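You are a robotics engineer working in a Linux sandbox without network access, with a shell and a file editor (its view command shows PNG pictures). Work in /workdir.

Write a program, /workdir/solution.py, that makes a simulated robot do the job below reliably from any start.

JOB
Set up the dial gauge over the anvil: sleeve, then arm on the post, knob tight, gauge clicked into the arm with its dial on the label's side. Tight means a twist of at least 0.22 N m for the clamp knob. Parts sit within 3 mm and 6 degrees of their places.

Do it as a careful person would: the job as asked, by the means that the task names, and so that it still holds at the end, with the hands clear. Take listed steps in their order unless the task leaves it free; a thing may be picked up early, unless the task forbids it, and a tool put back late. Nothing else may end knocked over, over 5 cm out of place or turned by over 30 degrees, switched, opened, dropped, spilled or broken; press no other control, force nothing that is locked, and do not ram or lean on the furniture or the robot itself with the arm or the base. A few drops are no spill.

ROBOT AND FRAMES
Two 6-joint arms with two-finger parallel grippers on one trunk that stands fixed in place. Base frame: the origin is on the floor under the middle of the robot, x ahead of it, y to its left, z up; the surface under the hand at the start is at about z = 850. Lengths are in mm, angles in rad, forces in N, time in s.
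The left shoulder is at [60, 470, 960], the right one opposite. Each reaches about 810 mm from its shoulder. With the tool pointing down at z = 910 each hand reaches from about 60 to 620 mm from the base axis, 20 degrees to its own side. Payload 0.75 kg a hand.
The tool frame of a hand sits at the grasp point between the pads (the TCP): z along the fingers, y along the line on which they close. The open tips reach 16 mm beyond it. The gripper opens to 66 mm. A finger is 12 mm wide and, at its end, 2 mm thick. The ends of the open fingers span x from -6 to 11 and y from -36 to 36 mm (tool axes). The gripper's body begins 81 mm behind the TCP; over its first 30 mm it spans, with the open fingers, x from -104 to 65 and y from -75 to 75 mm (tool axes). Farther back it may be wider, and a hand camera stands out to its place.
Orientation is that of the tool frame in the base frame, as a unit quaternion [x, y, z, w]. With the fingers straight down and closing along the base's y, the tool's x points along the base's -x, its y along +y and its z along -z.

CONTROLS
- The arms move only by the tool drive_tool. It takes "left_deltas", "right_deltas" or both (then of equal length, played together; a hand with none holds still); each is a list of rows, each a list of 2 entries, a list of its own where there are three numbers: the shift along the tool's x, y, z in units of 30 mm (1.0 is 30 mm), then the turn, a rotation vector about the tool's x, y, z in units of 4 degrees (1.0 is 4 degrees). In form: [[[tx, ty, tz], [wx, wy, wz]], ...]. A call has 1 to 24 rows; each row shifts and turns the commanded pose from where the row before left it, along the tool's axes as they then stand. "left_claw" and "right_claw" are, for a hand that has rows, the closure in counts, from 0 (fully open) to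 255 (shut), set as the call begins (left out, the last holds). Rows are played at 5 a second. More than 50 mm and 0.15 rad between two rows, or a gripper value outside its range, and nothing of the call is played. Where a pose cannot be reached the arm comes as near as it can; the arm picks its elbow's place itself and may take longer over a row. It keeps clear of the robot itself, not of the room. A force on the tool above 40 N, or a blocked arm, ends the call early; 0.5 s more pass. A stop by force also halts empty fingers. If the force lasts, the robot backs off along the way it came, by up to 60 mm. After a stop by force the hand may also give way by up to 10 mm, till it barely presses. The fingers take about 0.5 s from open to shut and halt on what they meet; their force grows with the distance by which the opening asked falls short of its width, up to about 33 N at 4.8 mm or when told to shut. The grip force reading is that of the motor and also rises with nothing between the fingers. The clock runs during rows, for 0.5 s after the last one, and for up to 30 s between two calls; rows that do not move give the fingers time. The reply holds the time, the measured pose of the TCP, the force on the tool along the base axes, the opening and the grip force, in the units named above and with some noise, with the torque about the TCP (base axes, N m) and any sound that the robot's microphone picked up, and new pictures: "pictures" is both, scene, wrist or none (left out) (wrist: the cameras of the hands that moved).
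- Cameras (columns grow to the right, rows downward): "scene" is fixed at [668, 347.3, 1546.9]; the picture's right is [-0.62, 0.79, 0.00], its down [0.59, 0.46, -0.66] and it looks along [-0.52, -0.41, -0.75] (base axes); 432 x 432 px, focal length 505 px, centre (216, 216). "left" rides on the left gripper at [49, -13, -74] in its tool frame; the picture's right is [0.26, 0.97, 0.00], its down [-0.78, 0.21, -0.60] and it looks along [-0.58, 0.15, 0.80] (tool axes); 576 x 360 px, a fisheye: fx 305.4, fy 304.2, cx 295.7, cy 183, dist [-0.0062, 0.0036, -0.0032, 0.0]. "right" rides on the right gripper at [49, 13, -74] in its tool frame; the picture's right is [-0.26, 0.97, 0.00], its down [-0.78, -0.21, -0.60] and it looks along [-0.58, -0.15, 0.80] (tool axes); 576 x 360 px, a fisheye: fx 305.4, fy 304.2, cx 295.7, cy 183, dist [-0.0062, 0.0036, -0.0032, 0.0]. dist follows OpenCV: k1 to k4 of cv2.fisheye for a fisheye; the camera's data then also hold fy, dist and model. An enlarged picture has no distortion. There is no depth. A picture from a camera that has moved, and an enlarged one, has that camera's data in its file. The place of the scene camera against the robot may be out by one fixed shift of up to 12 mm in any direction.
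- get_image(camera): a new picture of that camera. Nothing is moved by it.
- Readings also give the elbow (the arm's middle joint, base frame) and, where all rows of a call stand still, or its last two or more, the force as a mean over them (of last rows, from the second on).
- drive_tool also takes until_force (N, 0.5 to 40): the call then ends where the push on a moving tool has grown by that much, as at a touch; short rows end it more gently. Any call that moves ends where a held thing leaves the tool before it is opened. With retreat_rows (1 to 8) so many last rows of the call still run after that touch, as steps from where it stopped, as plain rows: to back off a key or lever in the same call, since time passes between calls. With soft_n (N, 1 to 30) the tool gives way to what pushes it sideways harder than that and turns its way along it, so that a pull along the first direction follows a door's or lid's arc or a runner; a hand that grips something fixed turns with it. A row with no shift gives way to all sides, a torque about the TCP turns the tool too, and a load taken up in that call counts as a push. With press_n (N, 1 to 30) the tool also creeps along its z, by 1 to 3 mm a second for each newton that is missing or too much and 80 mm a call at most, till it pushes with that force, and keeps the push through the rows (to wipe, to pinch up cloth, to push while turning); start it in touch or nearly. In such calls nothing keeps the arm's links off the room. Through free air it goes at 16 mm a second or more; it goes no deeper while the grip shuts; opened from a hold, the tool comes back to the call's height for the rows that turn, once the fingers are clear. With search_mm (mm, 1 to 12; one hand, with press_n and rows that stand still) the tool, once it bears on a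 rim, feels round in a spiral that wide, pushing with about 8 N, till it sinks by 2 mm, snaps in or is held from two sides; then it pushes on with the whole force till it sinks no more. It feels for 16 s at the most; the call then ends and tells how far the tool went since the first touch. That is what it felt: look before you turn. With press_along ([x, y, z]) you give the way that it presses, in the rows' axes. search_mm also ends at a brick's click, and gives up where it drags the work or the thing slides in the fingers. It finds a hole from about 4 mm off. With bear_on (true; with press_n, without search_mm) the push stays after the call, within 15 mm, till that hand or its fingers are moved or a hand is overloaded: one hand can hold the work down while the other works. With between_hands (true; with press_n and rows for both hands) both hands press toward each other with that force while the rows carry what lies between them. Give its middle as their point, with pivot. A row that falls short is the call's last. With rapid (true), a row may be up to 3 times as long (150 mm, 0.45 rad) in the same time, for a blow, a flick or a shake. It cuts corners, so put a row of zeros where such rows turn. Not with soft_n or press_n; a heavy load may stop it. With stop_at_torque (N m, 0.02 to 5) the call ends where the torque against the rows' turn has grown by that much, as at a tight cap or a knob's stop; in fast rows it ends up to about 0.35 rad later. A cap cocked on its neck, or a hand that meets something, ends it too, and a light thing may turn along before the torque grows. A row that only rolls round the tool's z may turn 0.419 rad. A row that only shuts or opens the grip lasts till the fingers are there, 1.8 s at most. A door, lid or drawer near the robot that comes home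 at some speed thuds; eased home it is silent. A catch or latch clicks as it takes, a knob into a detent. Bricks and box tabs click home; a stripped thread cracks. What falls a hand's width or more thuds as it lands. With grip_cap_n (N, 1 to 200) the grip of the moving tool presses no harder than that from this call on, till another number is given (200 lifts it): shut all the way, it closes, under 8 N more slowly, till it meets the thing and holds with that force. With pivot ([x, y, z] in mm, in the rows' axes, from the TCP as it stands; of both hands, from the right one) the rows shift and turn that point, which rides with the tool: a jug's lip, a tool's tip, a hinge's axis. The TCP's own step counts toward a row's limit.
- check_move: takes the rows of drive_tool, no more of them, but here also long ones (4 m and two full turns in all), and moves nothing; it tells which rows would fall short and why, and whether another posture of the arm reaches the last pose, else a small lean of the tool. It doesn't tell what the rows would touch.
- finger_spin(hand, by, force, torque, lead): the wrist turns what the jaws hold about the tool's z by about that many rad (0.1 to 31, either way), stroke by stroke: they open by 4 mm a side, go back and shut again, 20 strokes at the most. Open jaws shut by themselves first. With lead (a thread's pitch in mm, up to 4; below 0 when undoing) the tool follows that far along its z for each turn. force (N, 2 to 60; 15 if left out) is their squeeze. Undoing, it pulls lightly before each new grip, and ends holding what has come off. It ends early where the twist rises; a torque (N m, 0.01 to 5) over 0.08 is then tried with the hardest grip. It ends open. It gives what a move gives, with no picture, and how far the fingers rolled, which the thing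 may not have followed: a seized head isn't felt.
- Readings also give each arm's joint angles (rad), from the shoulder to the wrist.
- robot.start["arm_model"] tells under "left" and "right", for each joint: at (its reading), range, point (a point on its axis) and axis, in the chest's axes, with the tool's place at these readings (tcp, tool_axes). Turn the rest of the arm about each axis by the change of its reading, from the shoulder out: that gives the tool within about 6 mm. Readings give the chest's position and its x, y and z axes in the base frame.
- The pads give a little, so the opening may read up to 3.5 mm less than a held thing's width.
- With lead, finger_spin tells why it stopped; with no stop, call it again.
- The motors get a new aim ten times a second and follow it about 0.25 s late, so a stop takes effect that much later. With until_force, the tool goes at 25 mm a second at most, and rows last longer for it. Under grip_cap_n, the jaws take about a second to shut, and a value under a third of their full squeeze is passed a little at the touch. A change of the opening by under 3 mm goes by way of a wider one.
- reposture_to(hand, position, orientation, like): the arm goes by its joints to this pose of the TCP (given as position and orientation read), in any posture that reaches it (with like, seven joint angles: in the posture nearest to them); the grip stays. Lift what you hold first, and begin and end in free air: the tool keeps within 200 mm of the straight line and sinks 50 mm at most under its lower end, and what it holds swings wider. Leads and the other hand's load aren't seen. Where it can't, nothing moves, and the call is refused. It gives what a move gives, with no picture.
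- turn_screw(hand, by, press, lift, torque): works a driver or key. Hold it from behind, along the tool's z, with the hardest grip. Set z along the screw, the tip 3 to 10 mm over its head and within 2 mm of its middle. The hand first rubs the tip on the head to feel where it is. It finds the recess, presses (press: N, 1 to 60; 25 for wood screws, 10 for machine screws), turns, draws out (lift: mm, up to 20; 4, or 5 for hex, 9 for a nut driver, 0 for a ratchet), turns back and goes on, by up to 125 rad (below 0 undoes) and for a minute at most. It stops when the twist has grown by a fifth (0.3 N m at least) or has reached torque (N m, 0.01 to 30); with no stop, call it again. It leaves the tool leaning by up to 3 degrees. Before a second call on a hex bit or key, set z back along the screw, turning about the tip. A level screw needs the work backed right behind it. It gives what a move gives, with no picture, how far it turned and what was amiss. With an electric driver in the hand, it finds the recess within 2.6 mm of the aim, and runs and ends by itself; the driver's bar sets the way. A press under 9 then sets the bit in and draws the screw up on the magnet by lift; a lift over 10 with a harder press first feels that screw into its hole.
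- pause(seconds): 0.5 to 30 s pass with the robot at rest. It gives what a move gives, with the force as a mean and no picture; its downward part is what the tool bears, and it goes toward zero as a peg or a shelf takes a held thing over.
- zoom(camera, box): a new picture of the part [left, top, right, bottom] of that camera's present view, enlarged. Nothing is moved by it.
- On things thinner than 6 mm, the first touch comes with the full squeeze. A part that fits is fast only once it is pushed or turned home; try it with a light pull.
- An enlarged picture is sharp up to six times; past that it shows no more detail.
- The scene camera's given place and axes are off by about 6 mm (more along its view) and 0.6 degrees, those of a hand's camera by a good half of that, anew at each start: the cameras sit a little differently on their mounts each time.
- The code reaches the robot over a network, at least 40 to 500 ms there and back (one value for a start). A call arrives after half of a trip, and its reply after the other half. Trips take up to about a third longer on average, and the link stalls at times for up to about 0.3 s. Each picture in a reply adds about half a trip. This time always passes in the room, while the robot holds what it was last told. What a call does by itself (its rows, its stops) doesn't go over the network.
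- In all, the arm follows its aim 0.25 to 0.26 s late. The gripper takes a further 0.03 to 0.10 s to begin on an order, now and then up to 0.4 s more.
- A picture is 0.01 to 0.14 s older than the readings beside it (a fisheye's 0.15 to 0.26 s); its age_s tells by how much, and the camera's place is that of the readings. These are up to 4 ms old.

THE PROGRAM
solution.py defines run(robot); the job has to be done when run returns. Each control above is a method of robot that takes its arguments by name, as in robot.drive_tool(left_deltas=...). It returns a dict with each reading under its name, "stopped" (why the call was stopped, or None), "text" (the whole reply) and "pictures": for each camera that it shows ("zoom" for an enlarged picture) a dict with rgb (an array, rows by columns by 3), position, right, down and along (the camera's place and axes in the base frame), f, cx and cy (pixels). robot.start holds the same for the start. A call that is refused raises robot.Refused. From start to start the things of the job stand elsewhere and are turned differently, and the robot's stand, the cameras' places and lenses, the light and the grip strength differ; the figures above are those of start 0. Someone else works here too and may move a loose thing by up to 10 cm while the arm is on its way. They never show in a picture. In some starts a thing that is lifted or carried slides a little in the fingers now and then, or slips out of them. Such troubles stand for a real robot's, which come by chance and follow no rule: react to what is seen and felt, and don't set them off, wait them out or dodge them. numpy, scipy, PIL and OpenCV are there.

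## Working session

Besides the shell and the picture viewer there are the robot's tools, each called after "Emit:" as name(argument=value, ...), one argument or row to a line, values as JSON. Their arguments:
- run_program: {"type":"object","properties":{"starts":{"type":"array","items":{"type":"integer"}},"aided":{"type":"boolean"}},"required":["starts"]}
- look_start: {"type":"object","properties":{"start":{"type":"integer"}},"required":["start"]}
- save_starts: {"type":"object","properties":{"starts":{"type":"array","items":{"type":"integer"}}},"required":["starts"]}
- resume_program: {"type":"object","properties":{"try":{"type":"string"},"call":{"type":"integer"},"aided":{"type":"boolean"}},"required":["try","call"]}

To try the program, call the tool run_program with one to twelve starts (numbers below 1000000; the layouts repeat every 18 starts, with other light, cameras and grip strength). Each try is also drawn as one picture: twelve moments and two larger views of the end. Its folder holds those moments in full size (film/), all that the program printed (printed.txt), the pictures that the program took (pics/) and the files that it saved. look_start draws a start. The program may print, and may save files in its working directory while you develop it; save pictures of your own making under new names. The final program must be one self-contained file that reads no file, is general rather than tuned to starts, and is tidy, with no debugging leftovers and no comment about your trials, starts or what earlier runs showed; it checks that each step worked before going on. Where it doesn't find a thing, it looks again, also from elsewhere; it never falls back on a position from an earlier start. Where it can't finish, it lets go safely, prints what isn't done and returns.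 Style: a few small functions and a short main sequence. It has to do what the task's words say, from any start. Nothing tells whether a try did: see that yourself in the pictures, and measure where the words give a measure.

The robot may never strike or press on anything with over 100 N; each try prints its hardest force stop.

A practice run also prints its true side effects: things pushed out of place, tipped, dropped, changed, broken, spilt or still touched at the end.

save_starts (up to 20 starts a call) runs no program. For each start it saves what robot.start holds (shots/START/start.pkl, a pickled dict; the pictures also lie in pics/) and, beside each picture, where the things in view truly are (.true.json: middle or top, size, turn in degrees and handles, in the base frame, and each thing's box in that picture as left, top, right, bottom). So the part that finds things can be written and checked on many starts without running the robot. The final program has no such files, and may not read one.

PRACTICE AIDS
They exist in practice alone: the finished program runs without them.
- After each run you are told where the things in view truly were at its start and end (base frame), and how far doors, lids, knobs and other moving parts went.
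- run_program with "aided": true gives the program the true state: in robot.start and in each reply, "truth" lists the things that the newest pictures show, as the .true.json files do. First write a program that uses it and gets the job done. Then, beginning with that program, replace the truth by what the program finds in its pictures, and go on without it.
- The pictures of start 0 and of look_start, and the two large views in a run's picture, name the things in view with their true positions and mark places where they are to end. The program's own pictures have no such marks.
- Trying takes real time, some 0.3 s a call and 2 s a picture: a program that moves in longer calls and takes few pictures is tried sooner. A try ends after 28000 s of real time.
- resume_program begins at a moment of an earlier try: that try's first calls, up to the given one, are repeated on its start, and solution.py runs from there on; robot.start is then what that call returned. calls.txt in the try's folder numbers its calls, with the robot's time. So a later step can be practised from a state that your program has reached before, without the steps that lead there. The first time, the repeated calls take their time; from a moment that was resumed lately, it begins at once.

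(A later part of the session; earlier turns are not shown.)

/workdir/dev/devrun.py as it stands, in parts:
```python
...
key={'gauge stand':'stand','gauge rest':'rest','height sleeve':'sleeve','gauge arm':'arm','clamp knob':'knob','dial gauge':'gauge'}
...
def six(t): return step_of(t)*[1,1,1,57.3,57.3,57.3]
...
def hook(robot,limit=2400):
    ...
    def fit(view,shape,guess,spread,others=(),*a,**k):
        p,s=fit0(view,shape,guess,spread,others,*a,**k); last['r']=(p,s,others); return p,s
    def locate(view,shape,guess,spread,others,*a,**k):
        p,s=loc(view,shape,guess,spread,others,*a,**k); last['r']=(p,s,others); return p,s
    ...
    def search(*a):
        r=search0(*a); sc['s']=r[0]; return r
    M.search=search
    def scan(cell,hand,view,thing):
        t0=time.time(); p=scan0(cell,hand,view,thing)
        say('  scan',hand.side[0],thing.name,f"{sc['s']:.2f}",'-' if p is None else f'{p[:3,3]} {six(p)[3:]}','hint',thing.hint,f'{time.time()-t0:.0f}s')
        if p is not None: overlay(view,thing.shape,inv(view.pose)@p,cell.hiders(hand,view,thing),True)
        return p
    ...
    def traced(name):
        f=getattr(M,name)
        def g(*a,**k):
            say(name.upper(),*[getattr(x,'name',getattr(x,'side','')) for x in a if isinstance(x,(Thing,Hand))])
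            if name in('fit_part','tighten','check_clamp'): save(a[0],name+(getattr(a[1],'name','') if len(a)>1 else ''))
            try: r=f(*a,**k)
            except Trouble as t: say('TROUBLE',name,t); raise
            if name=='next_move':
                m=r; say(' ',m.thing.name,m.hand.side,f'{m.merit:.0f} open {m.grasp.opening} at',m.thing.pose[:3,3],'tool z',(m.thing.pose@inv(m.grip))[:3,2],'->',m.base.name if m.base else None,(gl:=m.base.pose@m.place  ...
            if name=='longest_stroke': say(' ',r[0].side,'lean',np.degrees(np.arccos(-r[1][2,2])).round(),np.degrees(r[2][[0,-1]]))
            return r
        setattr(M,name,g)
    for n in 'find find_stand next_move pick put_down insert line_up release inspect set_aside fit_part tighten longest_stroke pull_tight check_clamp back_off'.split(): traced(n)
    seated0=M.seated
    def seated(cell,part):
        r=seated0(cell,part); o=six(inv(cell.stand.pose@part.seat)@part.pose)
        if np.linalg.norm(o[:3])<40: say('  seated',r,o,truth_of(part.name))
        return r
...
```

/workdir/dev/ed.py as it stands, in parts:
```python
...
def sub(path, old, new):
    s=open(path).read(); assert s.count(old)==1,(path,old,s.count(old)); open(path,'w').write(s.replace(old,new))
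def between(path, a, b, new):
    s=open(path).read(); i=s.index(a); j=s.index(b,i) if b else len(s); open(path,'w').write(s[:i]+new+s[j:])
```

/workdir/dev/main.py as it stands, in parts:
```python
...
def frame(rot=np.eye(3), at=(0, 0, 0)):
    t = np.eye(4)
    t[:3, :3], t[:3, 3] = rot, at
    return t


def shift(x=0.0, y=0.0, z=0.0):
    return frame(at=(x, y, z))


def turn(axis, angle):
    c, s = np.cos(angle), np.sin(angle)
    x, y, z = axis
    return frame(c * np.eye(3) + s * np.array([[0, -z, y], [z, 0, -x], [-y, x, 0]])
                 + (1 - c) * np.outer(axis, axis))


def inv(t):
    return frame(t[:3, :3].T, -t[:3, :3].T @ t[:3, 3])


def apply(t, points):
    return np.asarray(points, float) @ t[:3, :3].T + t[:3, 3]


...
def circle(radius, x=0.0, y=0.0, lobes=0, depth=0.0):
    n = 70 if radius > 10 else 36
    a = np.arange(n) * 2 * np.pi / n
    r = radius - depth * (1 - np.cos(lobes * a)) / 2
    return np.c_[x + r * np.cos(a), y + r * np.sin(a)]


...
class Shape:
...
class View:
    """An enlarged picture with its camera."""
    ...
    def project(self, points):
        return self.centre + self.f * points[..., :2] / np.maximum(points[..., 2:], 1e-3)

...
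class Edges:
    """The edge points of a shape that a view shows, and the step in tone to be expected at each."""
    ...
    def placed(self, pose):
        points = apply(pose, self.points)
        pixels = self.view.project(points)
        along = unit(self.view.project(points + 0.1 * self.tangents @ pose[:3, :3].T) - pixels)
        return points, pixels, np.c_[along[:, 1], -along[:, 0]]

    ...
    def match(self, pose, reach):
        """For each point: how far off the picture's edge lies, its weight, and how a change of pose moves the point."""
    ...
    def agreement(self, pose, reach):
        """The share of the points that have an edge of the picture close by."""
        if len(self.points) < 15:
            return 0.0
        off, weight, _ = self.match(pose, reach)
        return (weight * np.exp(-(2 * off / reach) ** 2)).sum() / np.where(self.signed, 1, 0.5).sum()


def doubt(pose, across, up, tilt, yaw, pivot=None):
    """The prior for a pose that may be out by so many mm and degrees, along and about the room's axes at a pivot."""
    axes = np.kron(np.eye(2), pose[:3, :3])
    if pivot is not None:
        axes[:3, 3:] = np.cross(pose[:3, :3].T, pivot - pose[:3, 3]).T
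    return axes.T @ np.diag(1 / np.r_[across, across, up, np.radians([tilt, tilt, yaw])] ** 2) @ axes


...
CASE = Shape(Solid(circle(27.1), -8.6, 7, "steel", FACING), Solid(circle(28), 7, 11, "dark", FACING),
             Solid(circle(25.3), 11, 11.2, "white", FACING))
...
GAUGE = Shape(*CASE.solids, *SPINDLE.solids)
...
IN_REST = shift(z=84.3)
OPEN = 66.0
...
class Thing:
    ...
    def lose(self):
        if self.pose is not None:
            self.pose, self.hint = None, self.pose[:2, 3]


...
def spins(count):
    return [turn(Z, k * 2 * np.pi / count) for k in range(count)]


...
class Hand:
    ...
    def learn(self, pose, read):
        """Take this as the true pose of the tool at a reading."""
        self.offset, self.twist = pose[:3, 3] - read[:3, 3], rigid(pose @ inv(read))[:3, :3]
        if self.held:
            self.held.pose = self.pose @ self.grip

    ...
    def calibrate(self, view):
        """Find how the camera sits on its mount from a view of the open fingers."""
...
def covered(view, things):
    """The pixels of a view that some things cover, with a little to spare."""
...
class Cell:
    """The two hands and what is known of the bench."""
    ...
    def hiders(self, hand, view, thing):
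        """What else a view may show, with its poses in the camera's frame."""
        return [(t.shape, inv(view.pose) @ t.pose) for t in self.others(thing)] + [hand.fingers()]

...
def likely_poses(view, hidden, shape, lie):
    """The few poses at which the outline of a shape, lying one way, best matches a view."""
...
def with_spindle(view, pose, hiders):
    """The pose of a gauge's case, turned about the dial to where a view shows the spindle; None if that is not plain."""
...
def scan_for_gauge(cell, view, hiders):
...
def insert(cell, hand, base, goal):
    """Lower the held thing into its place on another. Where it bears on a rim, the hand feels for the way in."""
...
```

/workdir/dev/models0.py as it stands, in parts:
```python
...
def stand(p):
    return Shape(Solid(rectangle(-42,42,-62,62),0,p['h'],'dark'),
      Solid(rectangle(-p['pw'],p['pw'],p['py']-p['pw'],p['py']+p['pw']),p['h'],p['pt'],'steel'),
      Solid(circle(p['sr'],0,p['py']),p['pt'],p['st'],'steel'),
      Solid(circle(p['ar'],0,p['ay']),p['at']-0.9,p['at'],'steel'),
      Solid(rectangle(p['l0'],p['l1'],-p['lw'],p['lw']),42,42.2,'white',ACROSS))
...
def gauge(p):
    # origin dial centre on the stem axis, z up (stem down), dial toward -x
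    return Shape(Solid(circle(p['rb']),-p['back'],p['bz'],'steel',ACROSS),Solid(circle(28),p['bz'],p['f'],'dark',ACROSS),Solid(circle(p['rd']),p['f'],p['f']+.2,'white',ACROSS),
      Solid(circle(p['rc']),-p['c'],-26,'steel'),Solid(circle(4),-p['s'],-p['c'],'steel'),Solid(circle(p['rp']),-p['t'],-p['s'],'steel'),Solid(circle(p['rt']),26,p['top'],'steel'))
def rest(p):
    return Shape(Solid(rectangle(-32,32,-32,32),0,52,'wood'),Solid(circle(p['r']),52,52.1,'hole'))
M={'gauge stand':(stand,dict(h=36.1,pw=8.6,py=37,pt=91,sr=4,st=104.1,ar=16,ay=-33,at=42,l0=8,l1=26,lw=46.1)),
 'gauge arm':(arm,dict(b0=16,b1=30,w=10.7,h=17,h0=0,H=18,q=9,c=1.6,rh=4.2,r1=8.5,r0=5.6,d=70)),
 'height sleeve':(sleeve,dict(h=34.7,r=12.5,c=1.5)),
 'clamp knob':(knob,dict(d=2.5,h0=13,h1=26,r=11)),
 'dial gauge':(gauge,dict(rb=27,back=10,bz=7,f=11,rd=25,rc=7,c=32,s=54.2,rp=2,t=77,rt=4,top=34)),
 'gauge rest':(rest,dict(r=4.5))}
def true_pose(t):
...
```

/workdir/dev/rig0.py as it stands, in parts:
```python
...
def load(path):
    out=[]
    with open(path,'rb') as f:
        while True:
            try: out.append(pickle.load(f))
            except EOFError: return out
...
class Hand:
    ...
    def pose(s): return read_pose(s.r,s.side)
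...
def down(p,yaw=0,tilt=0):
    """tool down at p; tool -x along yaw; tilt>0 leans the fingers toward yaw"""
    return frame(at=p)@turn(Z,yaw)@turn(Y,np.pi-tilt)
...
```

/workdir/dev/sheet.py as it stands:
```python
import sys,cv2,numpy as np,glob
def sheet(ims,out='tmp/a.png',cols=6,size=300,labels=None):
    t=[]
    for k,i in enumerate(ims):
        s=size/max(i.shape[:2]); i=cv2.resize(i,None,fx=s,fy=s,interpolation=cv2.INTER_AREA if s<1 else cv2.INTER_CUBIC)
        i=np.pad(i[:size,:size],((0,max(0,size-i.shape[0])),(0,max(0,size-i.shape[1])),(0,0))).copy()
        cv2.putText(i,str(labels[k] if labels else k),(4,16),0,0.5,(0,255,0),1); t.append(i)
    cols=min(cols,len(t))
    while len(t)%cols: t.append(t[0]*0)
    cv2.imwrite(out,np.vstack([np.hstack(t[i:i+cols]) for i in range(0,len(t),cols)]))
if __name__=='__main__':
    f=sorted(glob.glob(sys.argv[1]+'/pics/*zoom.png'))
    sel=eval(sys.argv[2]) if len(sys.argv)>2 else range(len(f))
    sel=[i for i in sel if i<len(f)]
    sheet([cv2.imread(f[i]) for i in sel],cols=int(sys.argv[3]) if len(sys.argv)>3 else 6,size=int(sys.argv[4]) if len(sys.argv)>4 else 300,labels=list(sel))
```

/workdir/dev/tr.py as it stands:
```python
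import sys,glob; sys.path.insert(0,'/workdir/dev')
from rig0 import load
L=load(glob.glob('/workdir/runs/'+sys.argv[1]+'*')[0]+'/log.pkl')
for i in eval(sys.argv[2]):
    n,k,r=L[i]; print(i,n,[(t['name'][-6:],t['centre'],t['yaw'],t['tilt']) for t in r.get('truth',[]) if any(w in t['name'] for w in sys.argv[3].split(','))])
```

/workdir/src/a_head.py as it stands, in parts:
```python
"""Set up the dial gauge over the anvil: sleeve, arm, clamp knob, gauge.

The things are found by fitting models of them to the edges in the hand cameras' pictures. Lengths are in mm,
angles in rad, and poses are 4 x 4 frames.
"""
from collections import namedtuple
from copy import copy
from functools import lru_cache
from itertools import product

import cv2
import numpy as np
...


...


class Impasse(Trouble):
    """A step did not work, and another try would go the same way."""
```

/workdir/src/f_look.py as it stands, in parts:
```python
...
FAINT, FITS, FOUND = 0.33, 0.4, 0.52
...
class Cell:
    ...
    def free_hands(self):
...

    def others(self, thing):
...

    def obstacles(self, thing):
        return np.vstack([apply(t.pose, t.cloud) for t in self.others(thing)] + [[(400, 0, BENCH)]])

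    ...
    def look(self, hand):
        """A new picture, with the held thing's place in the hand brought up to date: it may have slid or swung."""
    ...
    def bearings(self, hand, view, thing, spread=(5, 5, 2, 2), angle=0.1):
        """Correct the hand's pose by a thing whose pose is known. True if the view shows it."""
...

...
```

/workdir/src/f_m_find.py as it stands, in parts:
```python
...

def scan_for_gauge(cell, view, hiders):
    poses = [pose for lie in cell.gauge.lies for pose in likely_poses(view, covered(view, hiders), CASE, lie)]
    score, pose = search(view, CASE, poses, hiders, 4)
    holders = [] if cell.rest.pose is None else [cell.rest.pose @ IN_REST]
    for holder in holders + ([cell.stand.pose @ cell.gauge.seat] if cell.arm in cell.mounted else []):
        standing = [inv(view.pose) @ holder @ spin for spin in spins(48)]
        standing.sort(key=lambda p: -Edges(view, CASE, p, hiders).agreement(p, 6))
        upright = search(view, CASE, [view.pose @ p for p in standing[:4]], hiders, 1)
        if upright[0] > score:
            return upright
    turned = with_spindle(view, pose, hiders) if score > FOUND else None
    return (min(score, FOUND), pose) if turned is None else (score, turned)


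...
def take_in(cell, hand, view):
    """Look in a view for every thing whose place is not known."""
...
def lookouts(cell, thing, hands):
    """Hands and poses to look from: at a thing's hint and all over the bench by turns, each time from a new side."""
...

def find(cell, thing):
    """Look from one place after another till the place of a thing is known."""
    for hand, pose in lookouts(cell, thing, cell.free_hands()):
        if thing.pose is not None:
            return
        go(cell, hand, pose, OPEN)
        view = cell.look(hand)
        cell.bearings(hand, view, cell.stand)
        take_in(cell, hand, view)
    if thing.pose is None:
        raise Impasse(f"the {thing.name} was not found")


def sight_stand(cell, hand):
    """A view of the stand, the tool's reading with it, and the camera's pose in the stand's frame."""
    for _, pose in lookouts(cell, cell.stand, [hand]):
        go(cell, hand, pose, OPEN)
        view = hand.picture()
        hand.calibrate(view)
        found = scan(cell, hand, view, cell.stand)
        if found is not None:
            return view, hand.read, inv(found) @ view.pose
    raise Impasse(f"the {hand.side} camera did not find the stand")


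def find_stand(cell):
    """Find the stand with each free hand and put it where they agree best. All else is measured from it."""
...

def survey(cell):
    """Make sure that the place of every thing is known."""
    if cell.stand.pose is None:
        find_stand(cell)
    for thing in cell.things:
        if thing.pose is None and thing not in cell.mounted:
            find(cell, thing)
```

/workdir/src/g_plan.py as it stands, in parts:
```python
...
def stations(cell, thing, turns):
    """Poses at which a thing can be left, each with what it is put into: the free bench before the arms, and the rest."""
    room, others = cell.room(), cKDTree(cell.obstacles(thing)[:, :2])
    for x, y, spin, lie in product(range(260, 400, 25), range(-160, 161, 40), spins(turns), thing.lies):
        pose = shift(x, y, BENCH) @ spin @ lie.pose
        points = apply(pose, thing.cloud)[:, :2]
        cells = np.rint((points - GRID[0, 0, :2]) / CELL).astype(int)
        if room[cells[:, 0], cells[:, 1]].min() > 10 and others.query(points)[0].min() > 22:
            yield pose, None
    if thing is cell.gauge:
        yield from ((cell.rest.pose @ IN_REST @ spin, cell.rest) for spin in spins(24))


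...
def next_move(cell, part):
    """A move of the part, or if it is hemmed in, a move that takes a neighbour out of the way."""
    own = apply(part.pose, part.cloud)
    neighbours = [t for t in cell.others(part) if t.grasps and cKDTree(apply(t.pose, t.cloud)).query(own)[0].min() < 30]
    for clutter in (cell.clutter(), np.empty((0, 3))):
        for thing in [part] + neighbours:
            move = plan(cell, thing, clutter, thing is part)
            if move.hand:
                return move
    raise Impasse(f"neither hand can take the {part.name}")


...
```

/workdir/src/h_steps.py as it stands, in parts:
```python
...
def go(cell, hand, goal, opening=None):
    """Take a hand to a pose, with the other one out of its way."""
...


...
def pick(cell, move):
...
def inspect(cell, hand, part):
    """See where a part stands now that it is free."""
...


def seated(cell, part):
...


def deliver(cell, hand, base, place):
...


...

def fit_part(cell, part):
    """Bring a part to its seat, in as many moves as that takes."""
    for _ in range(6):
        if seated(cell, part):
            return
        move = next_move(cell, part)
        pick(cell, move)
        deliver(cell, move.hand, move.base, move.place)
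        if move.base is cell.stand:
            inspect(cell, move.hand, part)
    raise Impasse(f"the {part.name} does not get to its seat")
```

```bash
cd /workdir; export OMP_NUM_THREADS=1 OPENBLAS_NUM_THREADS=1; python3 dev/tr.py 030_start0 '[3]' dial,arm; python3 dev/tr.py 030_start14 '[3]' dial;  python3 dev/tr.py 029_start0 '[3,108,200,460,560]' dial; grep -n "def true_pose" -A22 dev/models0.py
cat > dev/views.py <<'E'
"""cache the zoom views of runs with poses from the true stand: python3 dev/views.py NAME RUN:from:to ..."""
import sys,glob,pickle; sys.path.insert(0,'/workdir/dev')
from devrun import *
from rig0 import load
def prep(spec):
    run,a,b=spec.split(':'); L=load(glob.glob(f'/workdir/runs/{run}/log.pkl')[0])
    class R: start=L[0][2]
    cell=Cell(R); T={}; out=[]; W={'left':66,'right':66}
    for i,(n,k,r) in enumerate(L):
        if r is None: continue
        for t in r.get('truth') or []:
            if t['name'] in key: T[key[t['name']]]=t
        for s in W: W[s]=r.get(s+'_width',W[s])
        if n!='zoom' or i>int(b) or 'stand' not in T: continue
        h=cell.hands[k['camera']=='right']; pic=r['pictures']['zoom']; v=View(pic); h.read=v.pose@inv(h.given_mount); h.width=W[h.side]
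        if h.calibrated<.6 and h.width>64: h.calibrate(v)
        if i<int(a): continue
        S=cell.stand; S.pose=models0.true_pose(T['stand']); S.pose[2,3]=850; v.pose=h.pose@h.mount
        p,s=locate(v,S.shape,inv(v.pose)@S.pose,doubt(S.pose,10,10,5,5,h.pose[:3,3]),cell.hiders(h,v,S),.15)
        if s<.5: continue
        h.learn(S.pose@inv(v.pose@p)@h.pose,h.read); v.pose=h.pose@h.mount
        out.append(dict(run=run,i=i,pic=pic,pose=v.pose,mount=h.mount,width=h.width,T=dict(T),stand=S.pose))
    return out
if __name__=='__main__':
    import multiprocessing as mp
    with mp.Pool(2) as p: D=sum(p.map(prep,sys.argv[2:]),[])
    pickle.dump(D,open(f'/workdir/tmp/{sys.argv[1]}.pkl','wb')); print([(d['run'][2:],d['i']) for d in D])
E
python3 dev/views.py down 030_start0:0:110 029_start0:0:112 030_start14:0:60 021_start18:0:200
```

```text
3 drive_tool [('ge arm', [261.0, -9.0, 859.0], 92.0, 0), (' gauge', [317.0, -16.0, 865.0], -33.0, 79)]
3 drive_tool [(' gauge', [513.0, -107.0, 860.0], -45.0, 90)]
3 drive_tool [(' gauge', [317.0, -16.0, 865.0], -33.0, 79)]
108 drive_tool [(' gauge', [317.0, -16.0, 865.0], -33.0, 79)]
200 drive_tool [(' gauge', [320.0, -17.0, 860.0], -29.0, 90)]
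460 drive_tool [(' gauge', [320.0, -17.0, 860.0], -29.0, 90)]
560 zoom [(' gauge', [281.0, -142.0, 915.0], -31.0, 90)]
28:def true_pose(t):
29-    n=t['name']; c=np.array(t['centre']); y=np.radians(t['yaw'])
30-    if n=='gauge stand': return frame(at=c-[0,0,52])@turn(Z,y+np.pi/2)
31-    if n=='gauge arm': return frame(at=c-[0,0,9])@turn(Z,y)@shift(-33.5)
32-    if n=='dial gauge':
33-        if t['tilt']<30: return frame(at=c)@turn(Z,y+np.pi/2)@shift(z=21.5)
34-        if t['tilt']<85 or abs(c[2]-861)<.6: return frame(at=c)@turn(Z,y+np.pi/2)@turn(Y,-np.radians(t['tilt']))@shift(z=21.5)
35-        return frame(at=c)@turn(Z,y+np.pi/2)@turn(Y,np.pi/2)@shift(z=21.5)
36-    return frame(at=[c[0],c[1],850])@turn(Z,y)
[('0_start0', 5), ('0_start0', 10), ('0_start0', 15), ('0_start0', 18), ('0_start0', 23), ('0_start0', 38), ('0_start0', 43), ('0_start0', 48), ('0_start0', 53), ('0_start0', 58), ('0_start0', 63), ('0_start0', 66), ('0_start0', 71), ('0_start0', 74), ('0_start0', 79), ('0_start0', 82), ('0_start0', 90), ('0_start0', 95), ('0_start0', 98), ('0_start0', 103), ('0_start0', 108), ('9_start0', 5), ('9_start0', 10), ('9_start0', 15), ('9_start0', 18), ('9_start0', 23), ('9_start0', 38), ('9_start0', 43), ('9_start0', 48), ('9_start0', 53), ('9_start0', 58), ('9_start0', 63), ('9_start0', 66), ('9_start0', 74), ('9_start0', 82), ('9_start0', 91), ('0_start14', 5), ('0_start14', 8), ('0_start14', 13), ('0_start14', 18), ('0_start14', 23), ('0_start14', 27), ('0_start14', 32), ('0_start14', 36), ('0_start14', 40), ('0_start14', 47), ('0_start14', 53), ('0_start14', 59), ('1_start18', 5), ('1_start18', 8), ('1_start18', 11), ('1_start18', 14), ('1_start18', 17), ('1_start18', 20), ('1_start18', 23), ('1_start18', 26), ('1_start18', 29), ('1_start18', 32), ('1_start18', 37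), ('1_start18', 40), ('1_start18', 49), ('1_start18', 52), ('1_start18', 55), ('1_start18', 58), ('1_start18', 61), ('1_start18', 64)]
```

```bash
cd /workdir; export OMP_NUM_THREADS=1 OPENBLAS_NUM_THREADS=1
cat > dev/det8.py <<'E'
import sys,time; sys.path.insert(0,'/workdir/dev')
from devrun import *
from sheet import sheet
D=pickle.load(open('/workdir/tmp/down.pkl','rb'))
class R: start=pickle.load(open('/workdir/shots/0/start.pkl','rb'))
cell=Cell(R)
def setup(d):
    v=View(d['pic']); v.pose=d['pose']; h=cell.hands[0]; h.mount=d['mount']; h.width=d['width']
    for t in cell.things: t.pose=models0.true_pose(d['T'][t.name]) if t.name in d['T'] else None
    cell.stand.pose=d['stand']; t=d['T']['gauge']; c=np.array(t['centre'])
    T=frame(at=c)@turn(Z,np.radians(t['yaw']+90))@turn(Y,-np.radians(t['tilt']))@shift(z=21.5)
    if '14' in d['run'][4:]: T=frame(at=c)@turn(Z,np.radians(t['yaw']+90))@turn(Y,-np.radians(t['tilt']))@shift(z=21.5)
    return v,h,T,cell.hiders(h,v,cell.gauge)
def draw(v,shape,P,hid,size=130):
    p=inv(v.pose)@P; e=Edges(v,shape,p,hid,3000); c=v.project(p[:3,3]); k=v.f/p[2,3]*size/2
    A=np.array([[150/k,0,150-c[0]*150/k],[0,150/k,150-c[1]*150/k]]); im=cv2.warpAffine(v.rgb[...,::-1].copy(),A,(300,300),flags=cv2.INTER_CUBIC)
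    if len(e.points):
        off,w,_=e.match(p,3); g=w*np.exp(-(2*off/3)**2)
        for q,s in zip(e.placed(p)[1]@A[:,:2].T+A[:,2],g): cv2.circle(im,tuple((q*16).astype(int)),12,(0,int(255*s),int(255*(1-s))),-1,cv2.LINE_AA,4)
    return im
def test(k):
    d=D[k]
    if 'gauge' not in d['T']: return
    v,h,T,hid=setup(d); a,P=search(v,CASE,[T],hid,4)
    if len(Edges(v,CASE,inv(v.pose)@T,hid).points)<100: return
    poses=[p for lie in cell.gauge.lies for p in likely_poses(v,covered(v,hid),CASE,lie)]
    rank=[i for i,p in enumerate(poses) if np.linalg.norm((p-T)[:2,3])<12]
    b,Q=search(v,CASE,poses,hid,4); s,F=scan_for_gauge(cell,v,hid); sp=with_spindle(v,P,hid)
    return f"{d['run']} {d['i']} true {a:.2f} {six(inv(T)@P)} sp {sp is not None} rank {rank} best {b:.2f} d {np.linalg.norm((Q-T)[:2,3]):.0f} x {Q[2,0]:.2f} final {s:.2f}",draw(v,GAUGE,P,hid),f"{d['run'][2:]} {d['i']}"
if __name__=='__main__':
    import multiprocessing as mp
    with mp.Pool(2) as p: r=[x for x in p.map(test,range(0,len(D),2)) if x]
    for x in r: print(x[0])
    sheet([x[1] for x in r[:24]],out='/workdir/tmp/a.png',cols=6,size=300,labels=[x[2] for x in r[:24]])
E
time python3 dev/det8.py
```

```text
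030_start0 5 true 0.49 [-8.7 -3.5  2.3 -3.5 -2.1 -4.0] sp True rank [9] best 0.47 d 336 x 1.00 final 0.47
030_start0 15 true 0.48 [-8.5 -3.4  2.1 -3.3 -2.4 -4.0] sp True rank [7] best 0.44 d 5 x 1.00 final 0.44
030_start0 23 true 0.35 [ 1.7  0.4  4.5 -3.1 -3.4 -3.5] sp True rank [] best 0.43 d 460 x -0.98 final 0.43
030_start0 53 true 0.39 [ 8.3 -6.8 -7.3 -5.0  1.3 -5.8] sp False rank [] best 0.44 d 436 x -0.98 final 0.44
030_start0 63 true 0.47 [ 1.6 -1.3  2.4 -7.3  2.6 -8.5] sp True rank [6] best 0.43 d 499 x 1.00 final 0.43
030_start0 71 true 0.44 [ 0.1 -1.3  0.5  1.3  1.0  1.7] sp True rank [7] best 0.50 d 7 x 0.99 final 0.50
030_start0 79 true 0.56 [ -2.1  -1.9  -0.3 -11.5   2.7 -13.5] sp True rank [] best 0.49 d 328 x 0.97 final 0.49
030_start0 90 true 0.46 [-0.6  1.3 -0.8 -1.4  1.3 -1.6] sp True rank [] best 0.84 d 263 x -0.88 final 0.52
029_start0 10 true 0.34 [-5.3 -0.2 -1.3  1.1  0.6  1.0] sp False rank [7] best 0.41 d 491 x -0.99 final 0.41
029_start0 48 true 0.74 [  5.8   1.2   0.6  -9.1   2.3 -10.7] sp False rank [] best 0.50 d 7 x 1.00 final 0.50
029_start0 58 true 0.31 [ 2.2  0.3 -0.8 -3.0  1.5 -3.6] sp True rank [11] best 0.42 d 336 x 1.00 final 0.42
029_start0 66 true 0.41 [-7.0 -1.0 -2.3 -5.9  1.8 -6.9] sp False rank [6] best 0.36 d 326 x -0.99 final 0.36
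029_start0 82 true 0.45 [ 1.1 -2.3  4.3 -5.1 -2.1 -6.2] sp True rank [] best 0.47 d 507 x 1.00 final 0.47
030_start14 5 true 0.71 [ 0.0 -0.7 -0.3 -0.1 -1.0  0.3] sp False rank [6] best 0.71 d 0 x 1.00 final 0.52
030_start14 13 true 0.78 [ 2.5  0.4  0.7 -0.2  1.5 -3.4] sp True rank [6] best 0.78 d 1 x 1.00 final 0.78
021_start18 5 true 0.41 [ 0.2 -2.6  0.2 -2.5 -1.9 -2.5] sp True rank [] best 0.30 d 261 x -1.00 final 0.30
021_start18 11 true 0.53 [  3.8  -3.1   5.4 -10.5   1.9 -12.5] sp True rank [] best 0.37 d 352 x -0.99 final 0.37
021_start18 23 true 0.43 [-6.9 -3.4  8.2 -7.3 -3.2 -8.9] sp True rank [] best 0.35 d 18 x -1.00 final 0.35
021_start18 29 true 0.59 [ -0.8  -0.0   2.1 -11.1   0.9 -13.3] sp True rank [] best 0.38 d 7 x -1.00 final 0.38
021_start18 37 true 0.36 [-2.2 -1.4  0.0 -6.2  1.5 -7.3] sp True rank [] best 0.35 d 362 x -1.00 final 0.35
021_start18 55 true 0.47 [ -0.0  -1.3   4.7  -9.1  -0.3 -11.5] sp False rank [] best 0.38 d 218 x 1.00 final 0.38
021_start18 61 true 0.27 [-4.4 -0.7  3.6 -3.6  1.2 -4.3] sp True rank [] best 0.34 d 281 x 1.00 final 0.34
real	1m41.300s
user	3m11.202s
sys	0m5.602s
```

View /workdir/tmp/a.png

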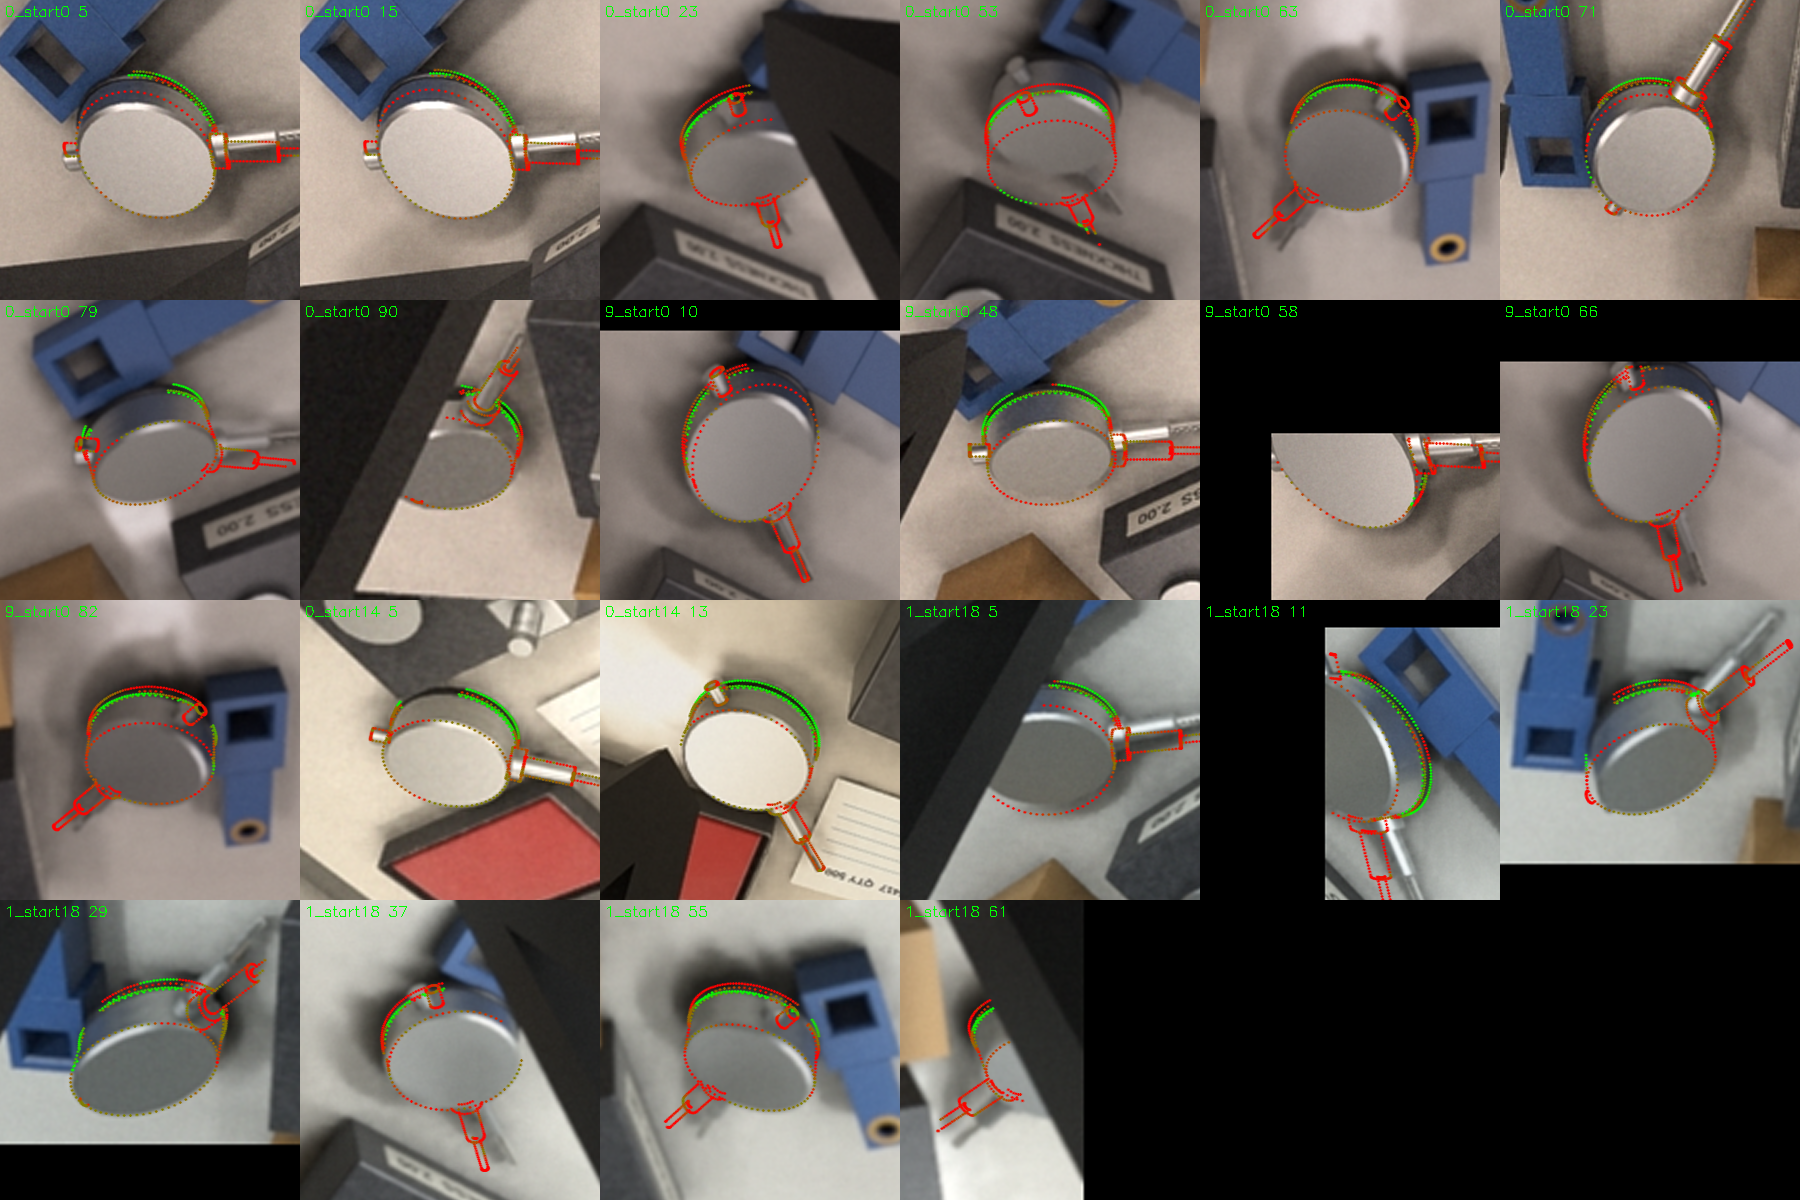

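```bash
cd /workdir; export OMP_NUM_THREADS=1 OPENBLAS_NUM_THREADS=1
cat > dev/det9.py <<'E'
from det8 import *
def propped(P): return [shift(*P[:2,3],BENCH+17)@s@turn(X,.26)@inv(s)@frame(P[:3,:3]) for s in spins(6)]
def test(k):
    d=D[k]
    if 'gauge' not in d['T']: return
    v,h,T,hid=setup(d)
    if len(Edges(v,CASE,inv(v.pose)@T,hid).points)<100: return
    down=cell.gauge.lies[1]; cov=covered(v,hid); o=[]
    for sh in (CASE,Shape(CASE.solids[0])):
        for hs in ((20,),(20,28)):
            poses=likely_poses(v,cov,sh,down._replace(heights=hs)); o.append([i for i,p in enumerate(poses) if np.linalg.norm((p-T)[:2,3])<20][:1])
    flat=shift(*T[:2,3],BENCH)@down.pose
    a,P=search(v,CASE,[flat],hid,4); b,Q=search(v,CASE,propped(flat),hid,5); G=with_spindle(v,Q,hid)
    g,G2=(0,Q) if G is None else search(v,GAUGE,[G],hid,4)
    return f"{d['run']} {d['i']} ranks {o} flat {a:.2f} propped {b:.2f} {Q[:3,3]} n {Q[:3,0]*57} sp {G is not None} g {g:.2f} {six(inv(T)@G2)[3:]}",draw(v,GAUGE,G2,hid),f"{d['run'][2:]} {d['i']}"
if __name__=='__main__':
    import multiprocessing as mp
    with mp.Pool(2) as p: r=[x for x in p.map(test,range(0,len(D),2)) if x]
    for x in r: print(x[0])
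    sheet([x[1] for x in r[:24]],out='/workdir/tmp/a.png',cols=6,size=250,labels=[x[2] for x in r[:24]])
E
time python3 dev/det9.py
```

```text
030_start0 5 ranks [[3], [], [], [5]] flat 0.45 propped 0.62 [305.2 -35.2 869.4] n [16.7 -1.7 54.5] sp True g 0.61 [  6.8  -4.8 -15.2]
030_start0 15 ranks [[1], [2], [2], [2]] flat 0.45 propped 0.62 [305.2 -34.7 870.1] n [15.9 -4.1 54.6] sp True g 0.59 [  7.4  -5.9 -15.4]
030_start0 23 ranks [[], [], [], []] flat 0.34 propped 0.37 [304.2 -35.1 869.9] n [16.5  3.1 54.5] sp True g 0.44 [  2.1   0.5 -13.2]
030_start0 53 ranks [[0], [0], [0], [3]] flat 0.30 propped 0.45 [305.5 -33.9 868.9] n [18.1  2.6 54.0] sp True g 0.42 [  1.9   1.0 -15.0]
030_start0 63 ranks [[0], [0], [], [0]] flat 0.39 propped 0.49 [305.4 -34.9 869.2] n [16.9  4.4 54.3] sp True g 0.52 [  2.5   0.8 -12.1]
030_start0 71 ranks [[1], [2], [3], [2]] flat 0.42 propped 0.63 [305.8 -34.1 870.4] n [15.9 -5.2 54.5] sp True g 0.61 [  6.3  -4.8 -15.9]
030_start0 79 ranks [[2], [0], [3], [2]] flat 0.40 propped 0.57 [306.8 -34.7 866.9] n [18.4  1.8 53.9] sp True g 0.59 [  4.2   1.3 -15.2]
030_start0 90 ranks [[], [], [], []] flat 0.39 propped 0.48 [306.2 -28.7 871.6] n [12.9  6.9 55.1] sp True g 0.53 [ 1.2  0.6 -9.0]
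029_start0 10 ranks [[1], [1], [1], [3]] flat 0.28 propped 0.62 [307.1 -35.2 863.4] n [-12.9  -7.3  55.1] sp False g 0.00 [-56.8 -25.7  -5.8]
029_start0 48 ranks [[5], [4], [3], [3]] flat 0.51 propped 0.74 [304.5 -32.3 875.2] n [16.3  3.6 54.5] sp False g 0.00 [-59.0   7.3 -10.1]
029_start0 58 ranks [[5], [], [5], []] flat 0.27 propped 0.40 [306.4 -30.6 875.6] n [14.8 -4.5 54.9] sp True g 0.44 [  5.5  -6.7 -14.6]
029_start0 66 ranks [[0], [1], [1], [2]] flat 0.30 propped 0.49 [304.2 -35.5 869.6] n [ -0.3 -14.5  55.1] sp True g 0.32 [-35.3 -19.9 -14.8]
029_start0 82 ranks [[], [], [], []] flat 0.36 propped 0.47 [305.5 -37.3 870.7] n [15.7  3.1 54.7] sp True g 0.50 [  2.3  -0.0 -12.3]
030_start14 5 ranks [[0], [0], [0], [0]] flat 0.71 propped 0.70 [ 497.7 -121.5  862.2] n [ 5.3  4.9 56.5] sp True g 0.67 [-4.5  5.1  0.2]
030_start14 13 ranks [[0], [0], [0], [0]] flat 0.78 propped 0.77 [ 497.8 -122.6  861.4] n [ 2.8 -4.8 56.7] sp True g 0.74 [-1.0  0.8 -5.1]
021_start18 5 ranks [[], [], [], []] flat 0.47 propped 0.52 [307.5 -38.3 863.6] n [17.3  1.9 54.3] sp True g 0.53 [  4.9  -0.5 -14.0]
021_start18 11 ranks [[], [], [], []] flat 0.33 propped 0.55 [306.2 -40.2 871.0] n [18.0  2.2 54.0] sp True g 0.51 [  8.9   0.2 -14.7]
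021_start18 23 ranks [[], [5], [0], [0]] flat 0.38 propped 0.53 [305.3 -32.5 870.0] n [18.4  0.2 53.9] sp True g 0.58 [  4.7  -0.1 -16.0]
021_start18 29 ranks [[], [], [], []] flat 0.45 propped 0.61 [305.2 -32.4 870.5] n [16.9 -0.6 54.4] sp True g 0.63 [  2.6  -0.5 -15.4]
021_start18 37 ranks [[], [], [], []] flat 0.28 propped 0.58 [308.1 -34.0 865.0] n [-14.1 -16.1  52.8] sp False g 0.00 [-48.3 -32.2 -11.2]
021_start18 55 ranks [[], [], [], []] flat 0.40 propped 0.49 [303.7 -40.7 871.9] n [14.9  2.8 54.9] sp False g 0.00 [-68.4   6.5  -9.9]
021_start18 61 ranks [[], [], [], []] flat 0.26 propped 0.32 [303.9 -35.7 866.1] n [14.7  5.2 54.8] sp True g 0.48 [  3.2  -0.4 -11.4]
real	0m39.190s
user	1m14.061s
sys	0m1.903s
```

View /workdir/tmp/a.png

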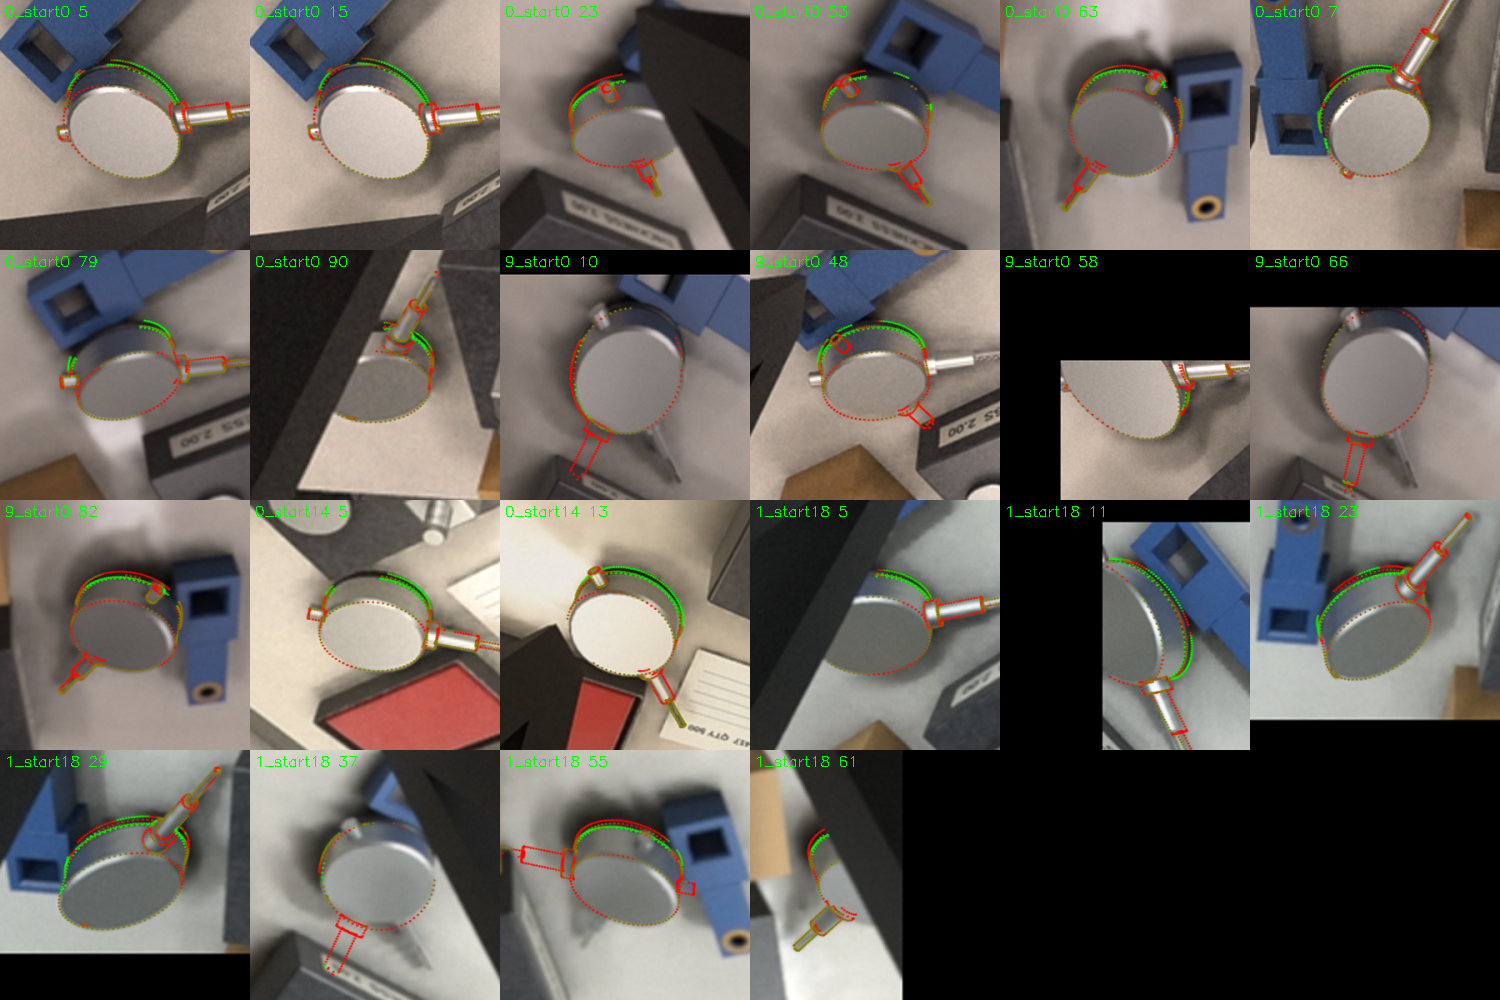

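```bash
cd /workdir; export OMP_NUM_THREADS=1 OPENBLAS_NUM_THREADS=1
python3 - <<'E'
import sys; sys.path.insert(0,'dev')
from ed import *
between('src/f_m_find.py','def scan_for_gauge','def scan(cell','''def propped(view, shape, pose, hiders):
    """As search, for a thing that may lean on another: from a pose tilted to each side in turn."""
    starts = [frame(at=pose[:3, 3]) @ spin @ turn(X, 0.26) @ inv(spin) @ frame(pose[:3, :3]) for spin in spins(6)]
    fits = [fit(view, shape, inv(view.pose) @ start, doubt(start, 10, 8, 5, 10), hiders, (14, 8, 4)) for start in starts]
    return search(view, shape, [view.pose @ max(fits, key=lambda f: f[1])[0]], hiders, 5)


def scan_for_gauge(cell, view, hiders):
    """The gauge is told by its case, upright in a holder or lying on the bench, where the spindle has to be seen too."""
    hidden, upright = covered(view, hiders), []
    holders = [] if cell.rest.pose is None else [cell.rest.pose @ IN_REST]
    for holder in holders + ([cell.stand.pose @ cell.gauge.seat] if cell.arm in cell.mounted else []):
        standing = [holder @ spin for spin in spins(48)]
        standing.sort(key=lambda p: -Edges(view, CASE, inv(view.pose) @ p, hiders).agreement(inv(view.pose) @ p, 6))
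        upright.append(search(view, CASE, standing[:4], hiders, 1))
    lying = [search(view, CASE, [pose], hiders, 4) for lie in cell.gauge.lies for pose in likely_poses(view, hidden, CASE, lie)]
    lying += [propped(view, CASE, pose, hiders) for score, pose in lying if 0.25 < score < 0.6]
    for score, pose in sorted(upright + lying, key=lambda f: -f[0])[:5]:
        if score <= FOUND or any(pose is p for _, p in upright):
            return score, pose
        turned = with_spindle(view, pose, hiders)
        if turned is not None:
            whole = search(view, GAUGE, [turned], hiders, 3)
            if whole[0] > FOUND:
                return whole
    return FOUND, max(lying, key=lambda f: f[0])[1]


''')
between('src/f_m_find.py','def find(cell','def sight_stand','''def find(cell, thing, looks=32):
    """Look from one place after another till the place of a thing is known."""
    for hand, pose in islice(lookouts(cell, thing, cell.free_hands()), looks):
        if thing.pose is not None:
            return
        go(cell, hand, pose, OPEN)
        view = cell.look(hand)
        cell.bearings(hand, view, cell.stand)
        take_in(cell, hand, view)


''')
between('src/f_m_find.py','def survey',None,'''def survey(cell):
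    """Look for every thing whose place is not known. One that stays hidden may show up once others are out of the way."""
    if cell.stand.pose is None:
        find_stand(cell)
    for thing in cell.things:
        if thing not in cell.mounted:
            find(cell, thing, 10)
''')
sub('src/a_head.py','import product','import islice, product')
sub('src/g_plan.py','    if thing is cell.gauge:\n        yield','    if thing is cell.gauge and cell.rest.pose is not None:\n        yield')
between('src/g_plan.py','    own = apply(part.pose','        for thing in [part]','''    neighbours = [t for t in cell.neighbours(part) if t.grasps]
    for clutter in (cell.clutter(), np.empty((0, 3))):
''')
sub('src/f_look.py','''    def obstacles(self''','''    def neighbours(self, thing):
        own = cKDTree(apply(thing.pose, thing.cloud))
        return [t for t in self.others(thing) if own.query(apply(t.pose, t.cloud))[0].min() < 30]

    def obstacles(self''')
between('src/h_steps.py','def fit_part',None,'''def fit_part(cell, part):
    """Bring a part to its seat, in as many moves as that takes."""
    for _ in range(6):
        find(cell, part)
        if part.pose is None:
            raise Impasse(f"the {part.name} was not found")
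        if seated(cell, part):
            return
        move = next_move(cell, part)
        leaners = [t for t in cell.neighbours(move.thing) if 0.09 < np.arccos(np.abs(t.pose[2, :3]).max().round(6))]
        pick(cell, move)
        deliver(cell, move.hand, move.base, move.place)
        for thing in leaners:
            thing.lose()
        if move.base is cell.stand:
            inspect(cell, move.hand, part)
        survey(cell)
    raise Impasse(f"the {part.name} does not get to its seat")
''')
sub('dev/devrun.py',"""        setattr(M,name,g)
    for n in 'find ""","""        setattr(M,name,g)
    sg0=M.scan_for_gauge
    def sg(*a):
        r=sg0(*a); sc['s']=r[0]; return r
    M.scan_for_gauge=sg
    for n in '""")
E
sh build.sh
cat > dev/det9.py <<'E'
from det8 import *
def test(k):
    d=D[k]
    if 'gauge' not in d['T']: return
    v,h,T,hid=setup(d); t0=time.time(); s,P=scan_for_gauge(cell,v,hid)
    return f"{d['run'][2:]}/{d['i']} {s:.2f} d{np.linalg.norm((P-T)[:2,3]):.0f} a{np.linalg.norm(six(inv(T)@P)[3:]):.0f} {time.time()-t0:.0f}s"+(' FOUND' if s>FOUND else '')
if __name__=='__main__':
    import multiprocessing as mp
    with mp.Pool(2) as p: print('; '.join(x for x in p.map(test,[k for k,d in enumerate(D) if '14' not in d['run'] or d['i']<20]) if x))
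E
time python3 dev/det9.py
```

```text
0_start0/5 0.60 d1 a18 8s FOUND; 0_start0/10 0.51 d498 a165 10s; 0_start0/15 0.61 d1 a18 10s FOUND; 0_start0/18 0.47 d278 a68 11s; 0_start0/23 0.51 d471 a65 11s; 0_start0/38 0.50 d269 a68 9s; 0_start0/43 0.40 d329 a66 6s; 0_start0/48 0.64 d3 a16 14s FOUND; 0_start0/53 0.48 d212 a161 9s; 0_start0/58 0.43 d328 a57 7s; 0_start0/63 0.50 d1 a63 8s; 0_start0/66 0.48 d0 a46 11s; 0_start0/71 0.61 d1 a18 7s FOUND; 0_start0/74 0.40 d2 a173 8s; 0_start0/79 0.59 d2 a16 15s FOUND; 0_start0/82 0.50 d439 a179 9s; 0_start0/90 0.52 d258 a66 15s; 0_start0/95 0.55 d271 a130 12s FOUND; 0_start0/98 0.35 d331 a59 6s; 0_start0/103 0.47 d244 a156 10s; 0_start0/108 0.38 d474 a66 6s; 9_start0/5 0.61 d1 a19 9s FOUND; 9_start0/10 0.42 d485 a179 12s; 9_start0/15 0.58 d1 a18 9s FOUND; 9_start0/18 0.48 d277 a55 10s; 9_start0/23 0.50 d467 a65 12s; 9_start0/38 0.60 d309 a170 10s FOUND; 9_start0/43 0.38 d266 a58 6s; 9_start0/48 0.70 d325 a151 11s FOUND; 9_start0/53 0.51 d479 a164 11s; 9_start0/58 0.44 d274 a61 7s; 9_start0/63 0.49 d1 a60 8s; 9_start0/66 0.50 d1 a59 11s; 9_start0/74 0.39 d5 a173 7s; 9_start0/82 0.47 d505 a63 10s; 9_start0/91 0.52 d259 a65 10s; 0_start14/5 0.50 d217 a43 9s; 0_start14/8 0.41 d207 a166 12s; 0_start14/13 0.74 d1 a5 11s FOUND; 0_start14/18 0.68 d1 a1 10s FOUND; 1_start18/5 0.36 d258 a179 6s; 1_start18/8 0.51 d320 a51 8s; 1_start18/11 0.53 d489 a142 9s FOUND; 1_start18/14 0.40 d319 a168 11s; 1_start18/17 0.40 d361 a63 7s; 1_start18/20 0.48 d362 a61 6s; 1_start18/23 0.39 d243 a152 5s; 1_start18/26 0.48 d26 a157 5s; 1_start18/29 0.48 d359 a59 6s; 1_start18/32 0.37 d276 a168 6s; 1_start18/37 0.35 d362 a169 9s; 1_start18/40 0.35 d262 a177 6s; 1_start18/49 0.67 d282 a122 10s FOUND; 1_start18/52 0.39 d219 a66 7s; 1_start18/55 0.41 d219 a68 9s;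 1_start18/58 0.51 d2 a61 7s; 1_start18/61 0.41 d284 a176 13s; 1_start18/64 0.44 d39 a52 8s
real	4m34.899s
user	8m34.650s
sys	0m10.218s
```

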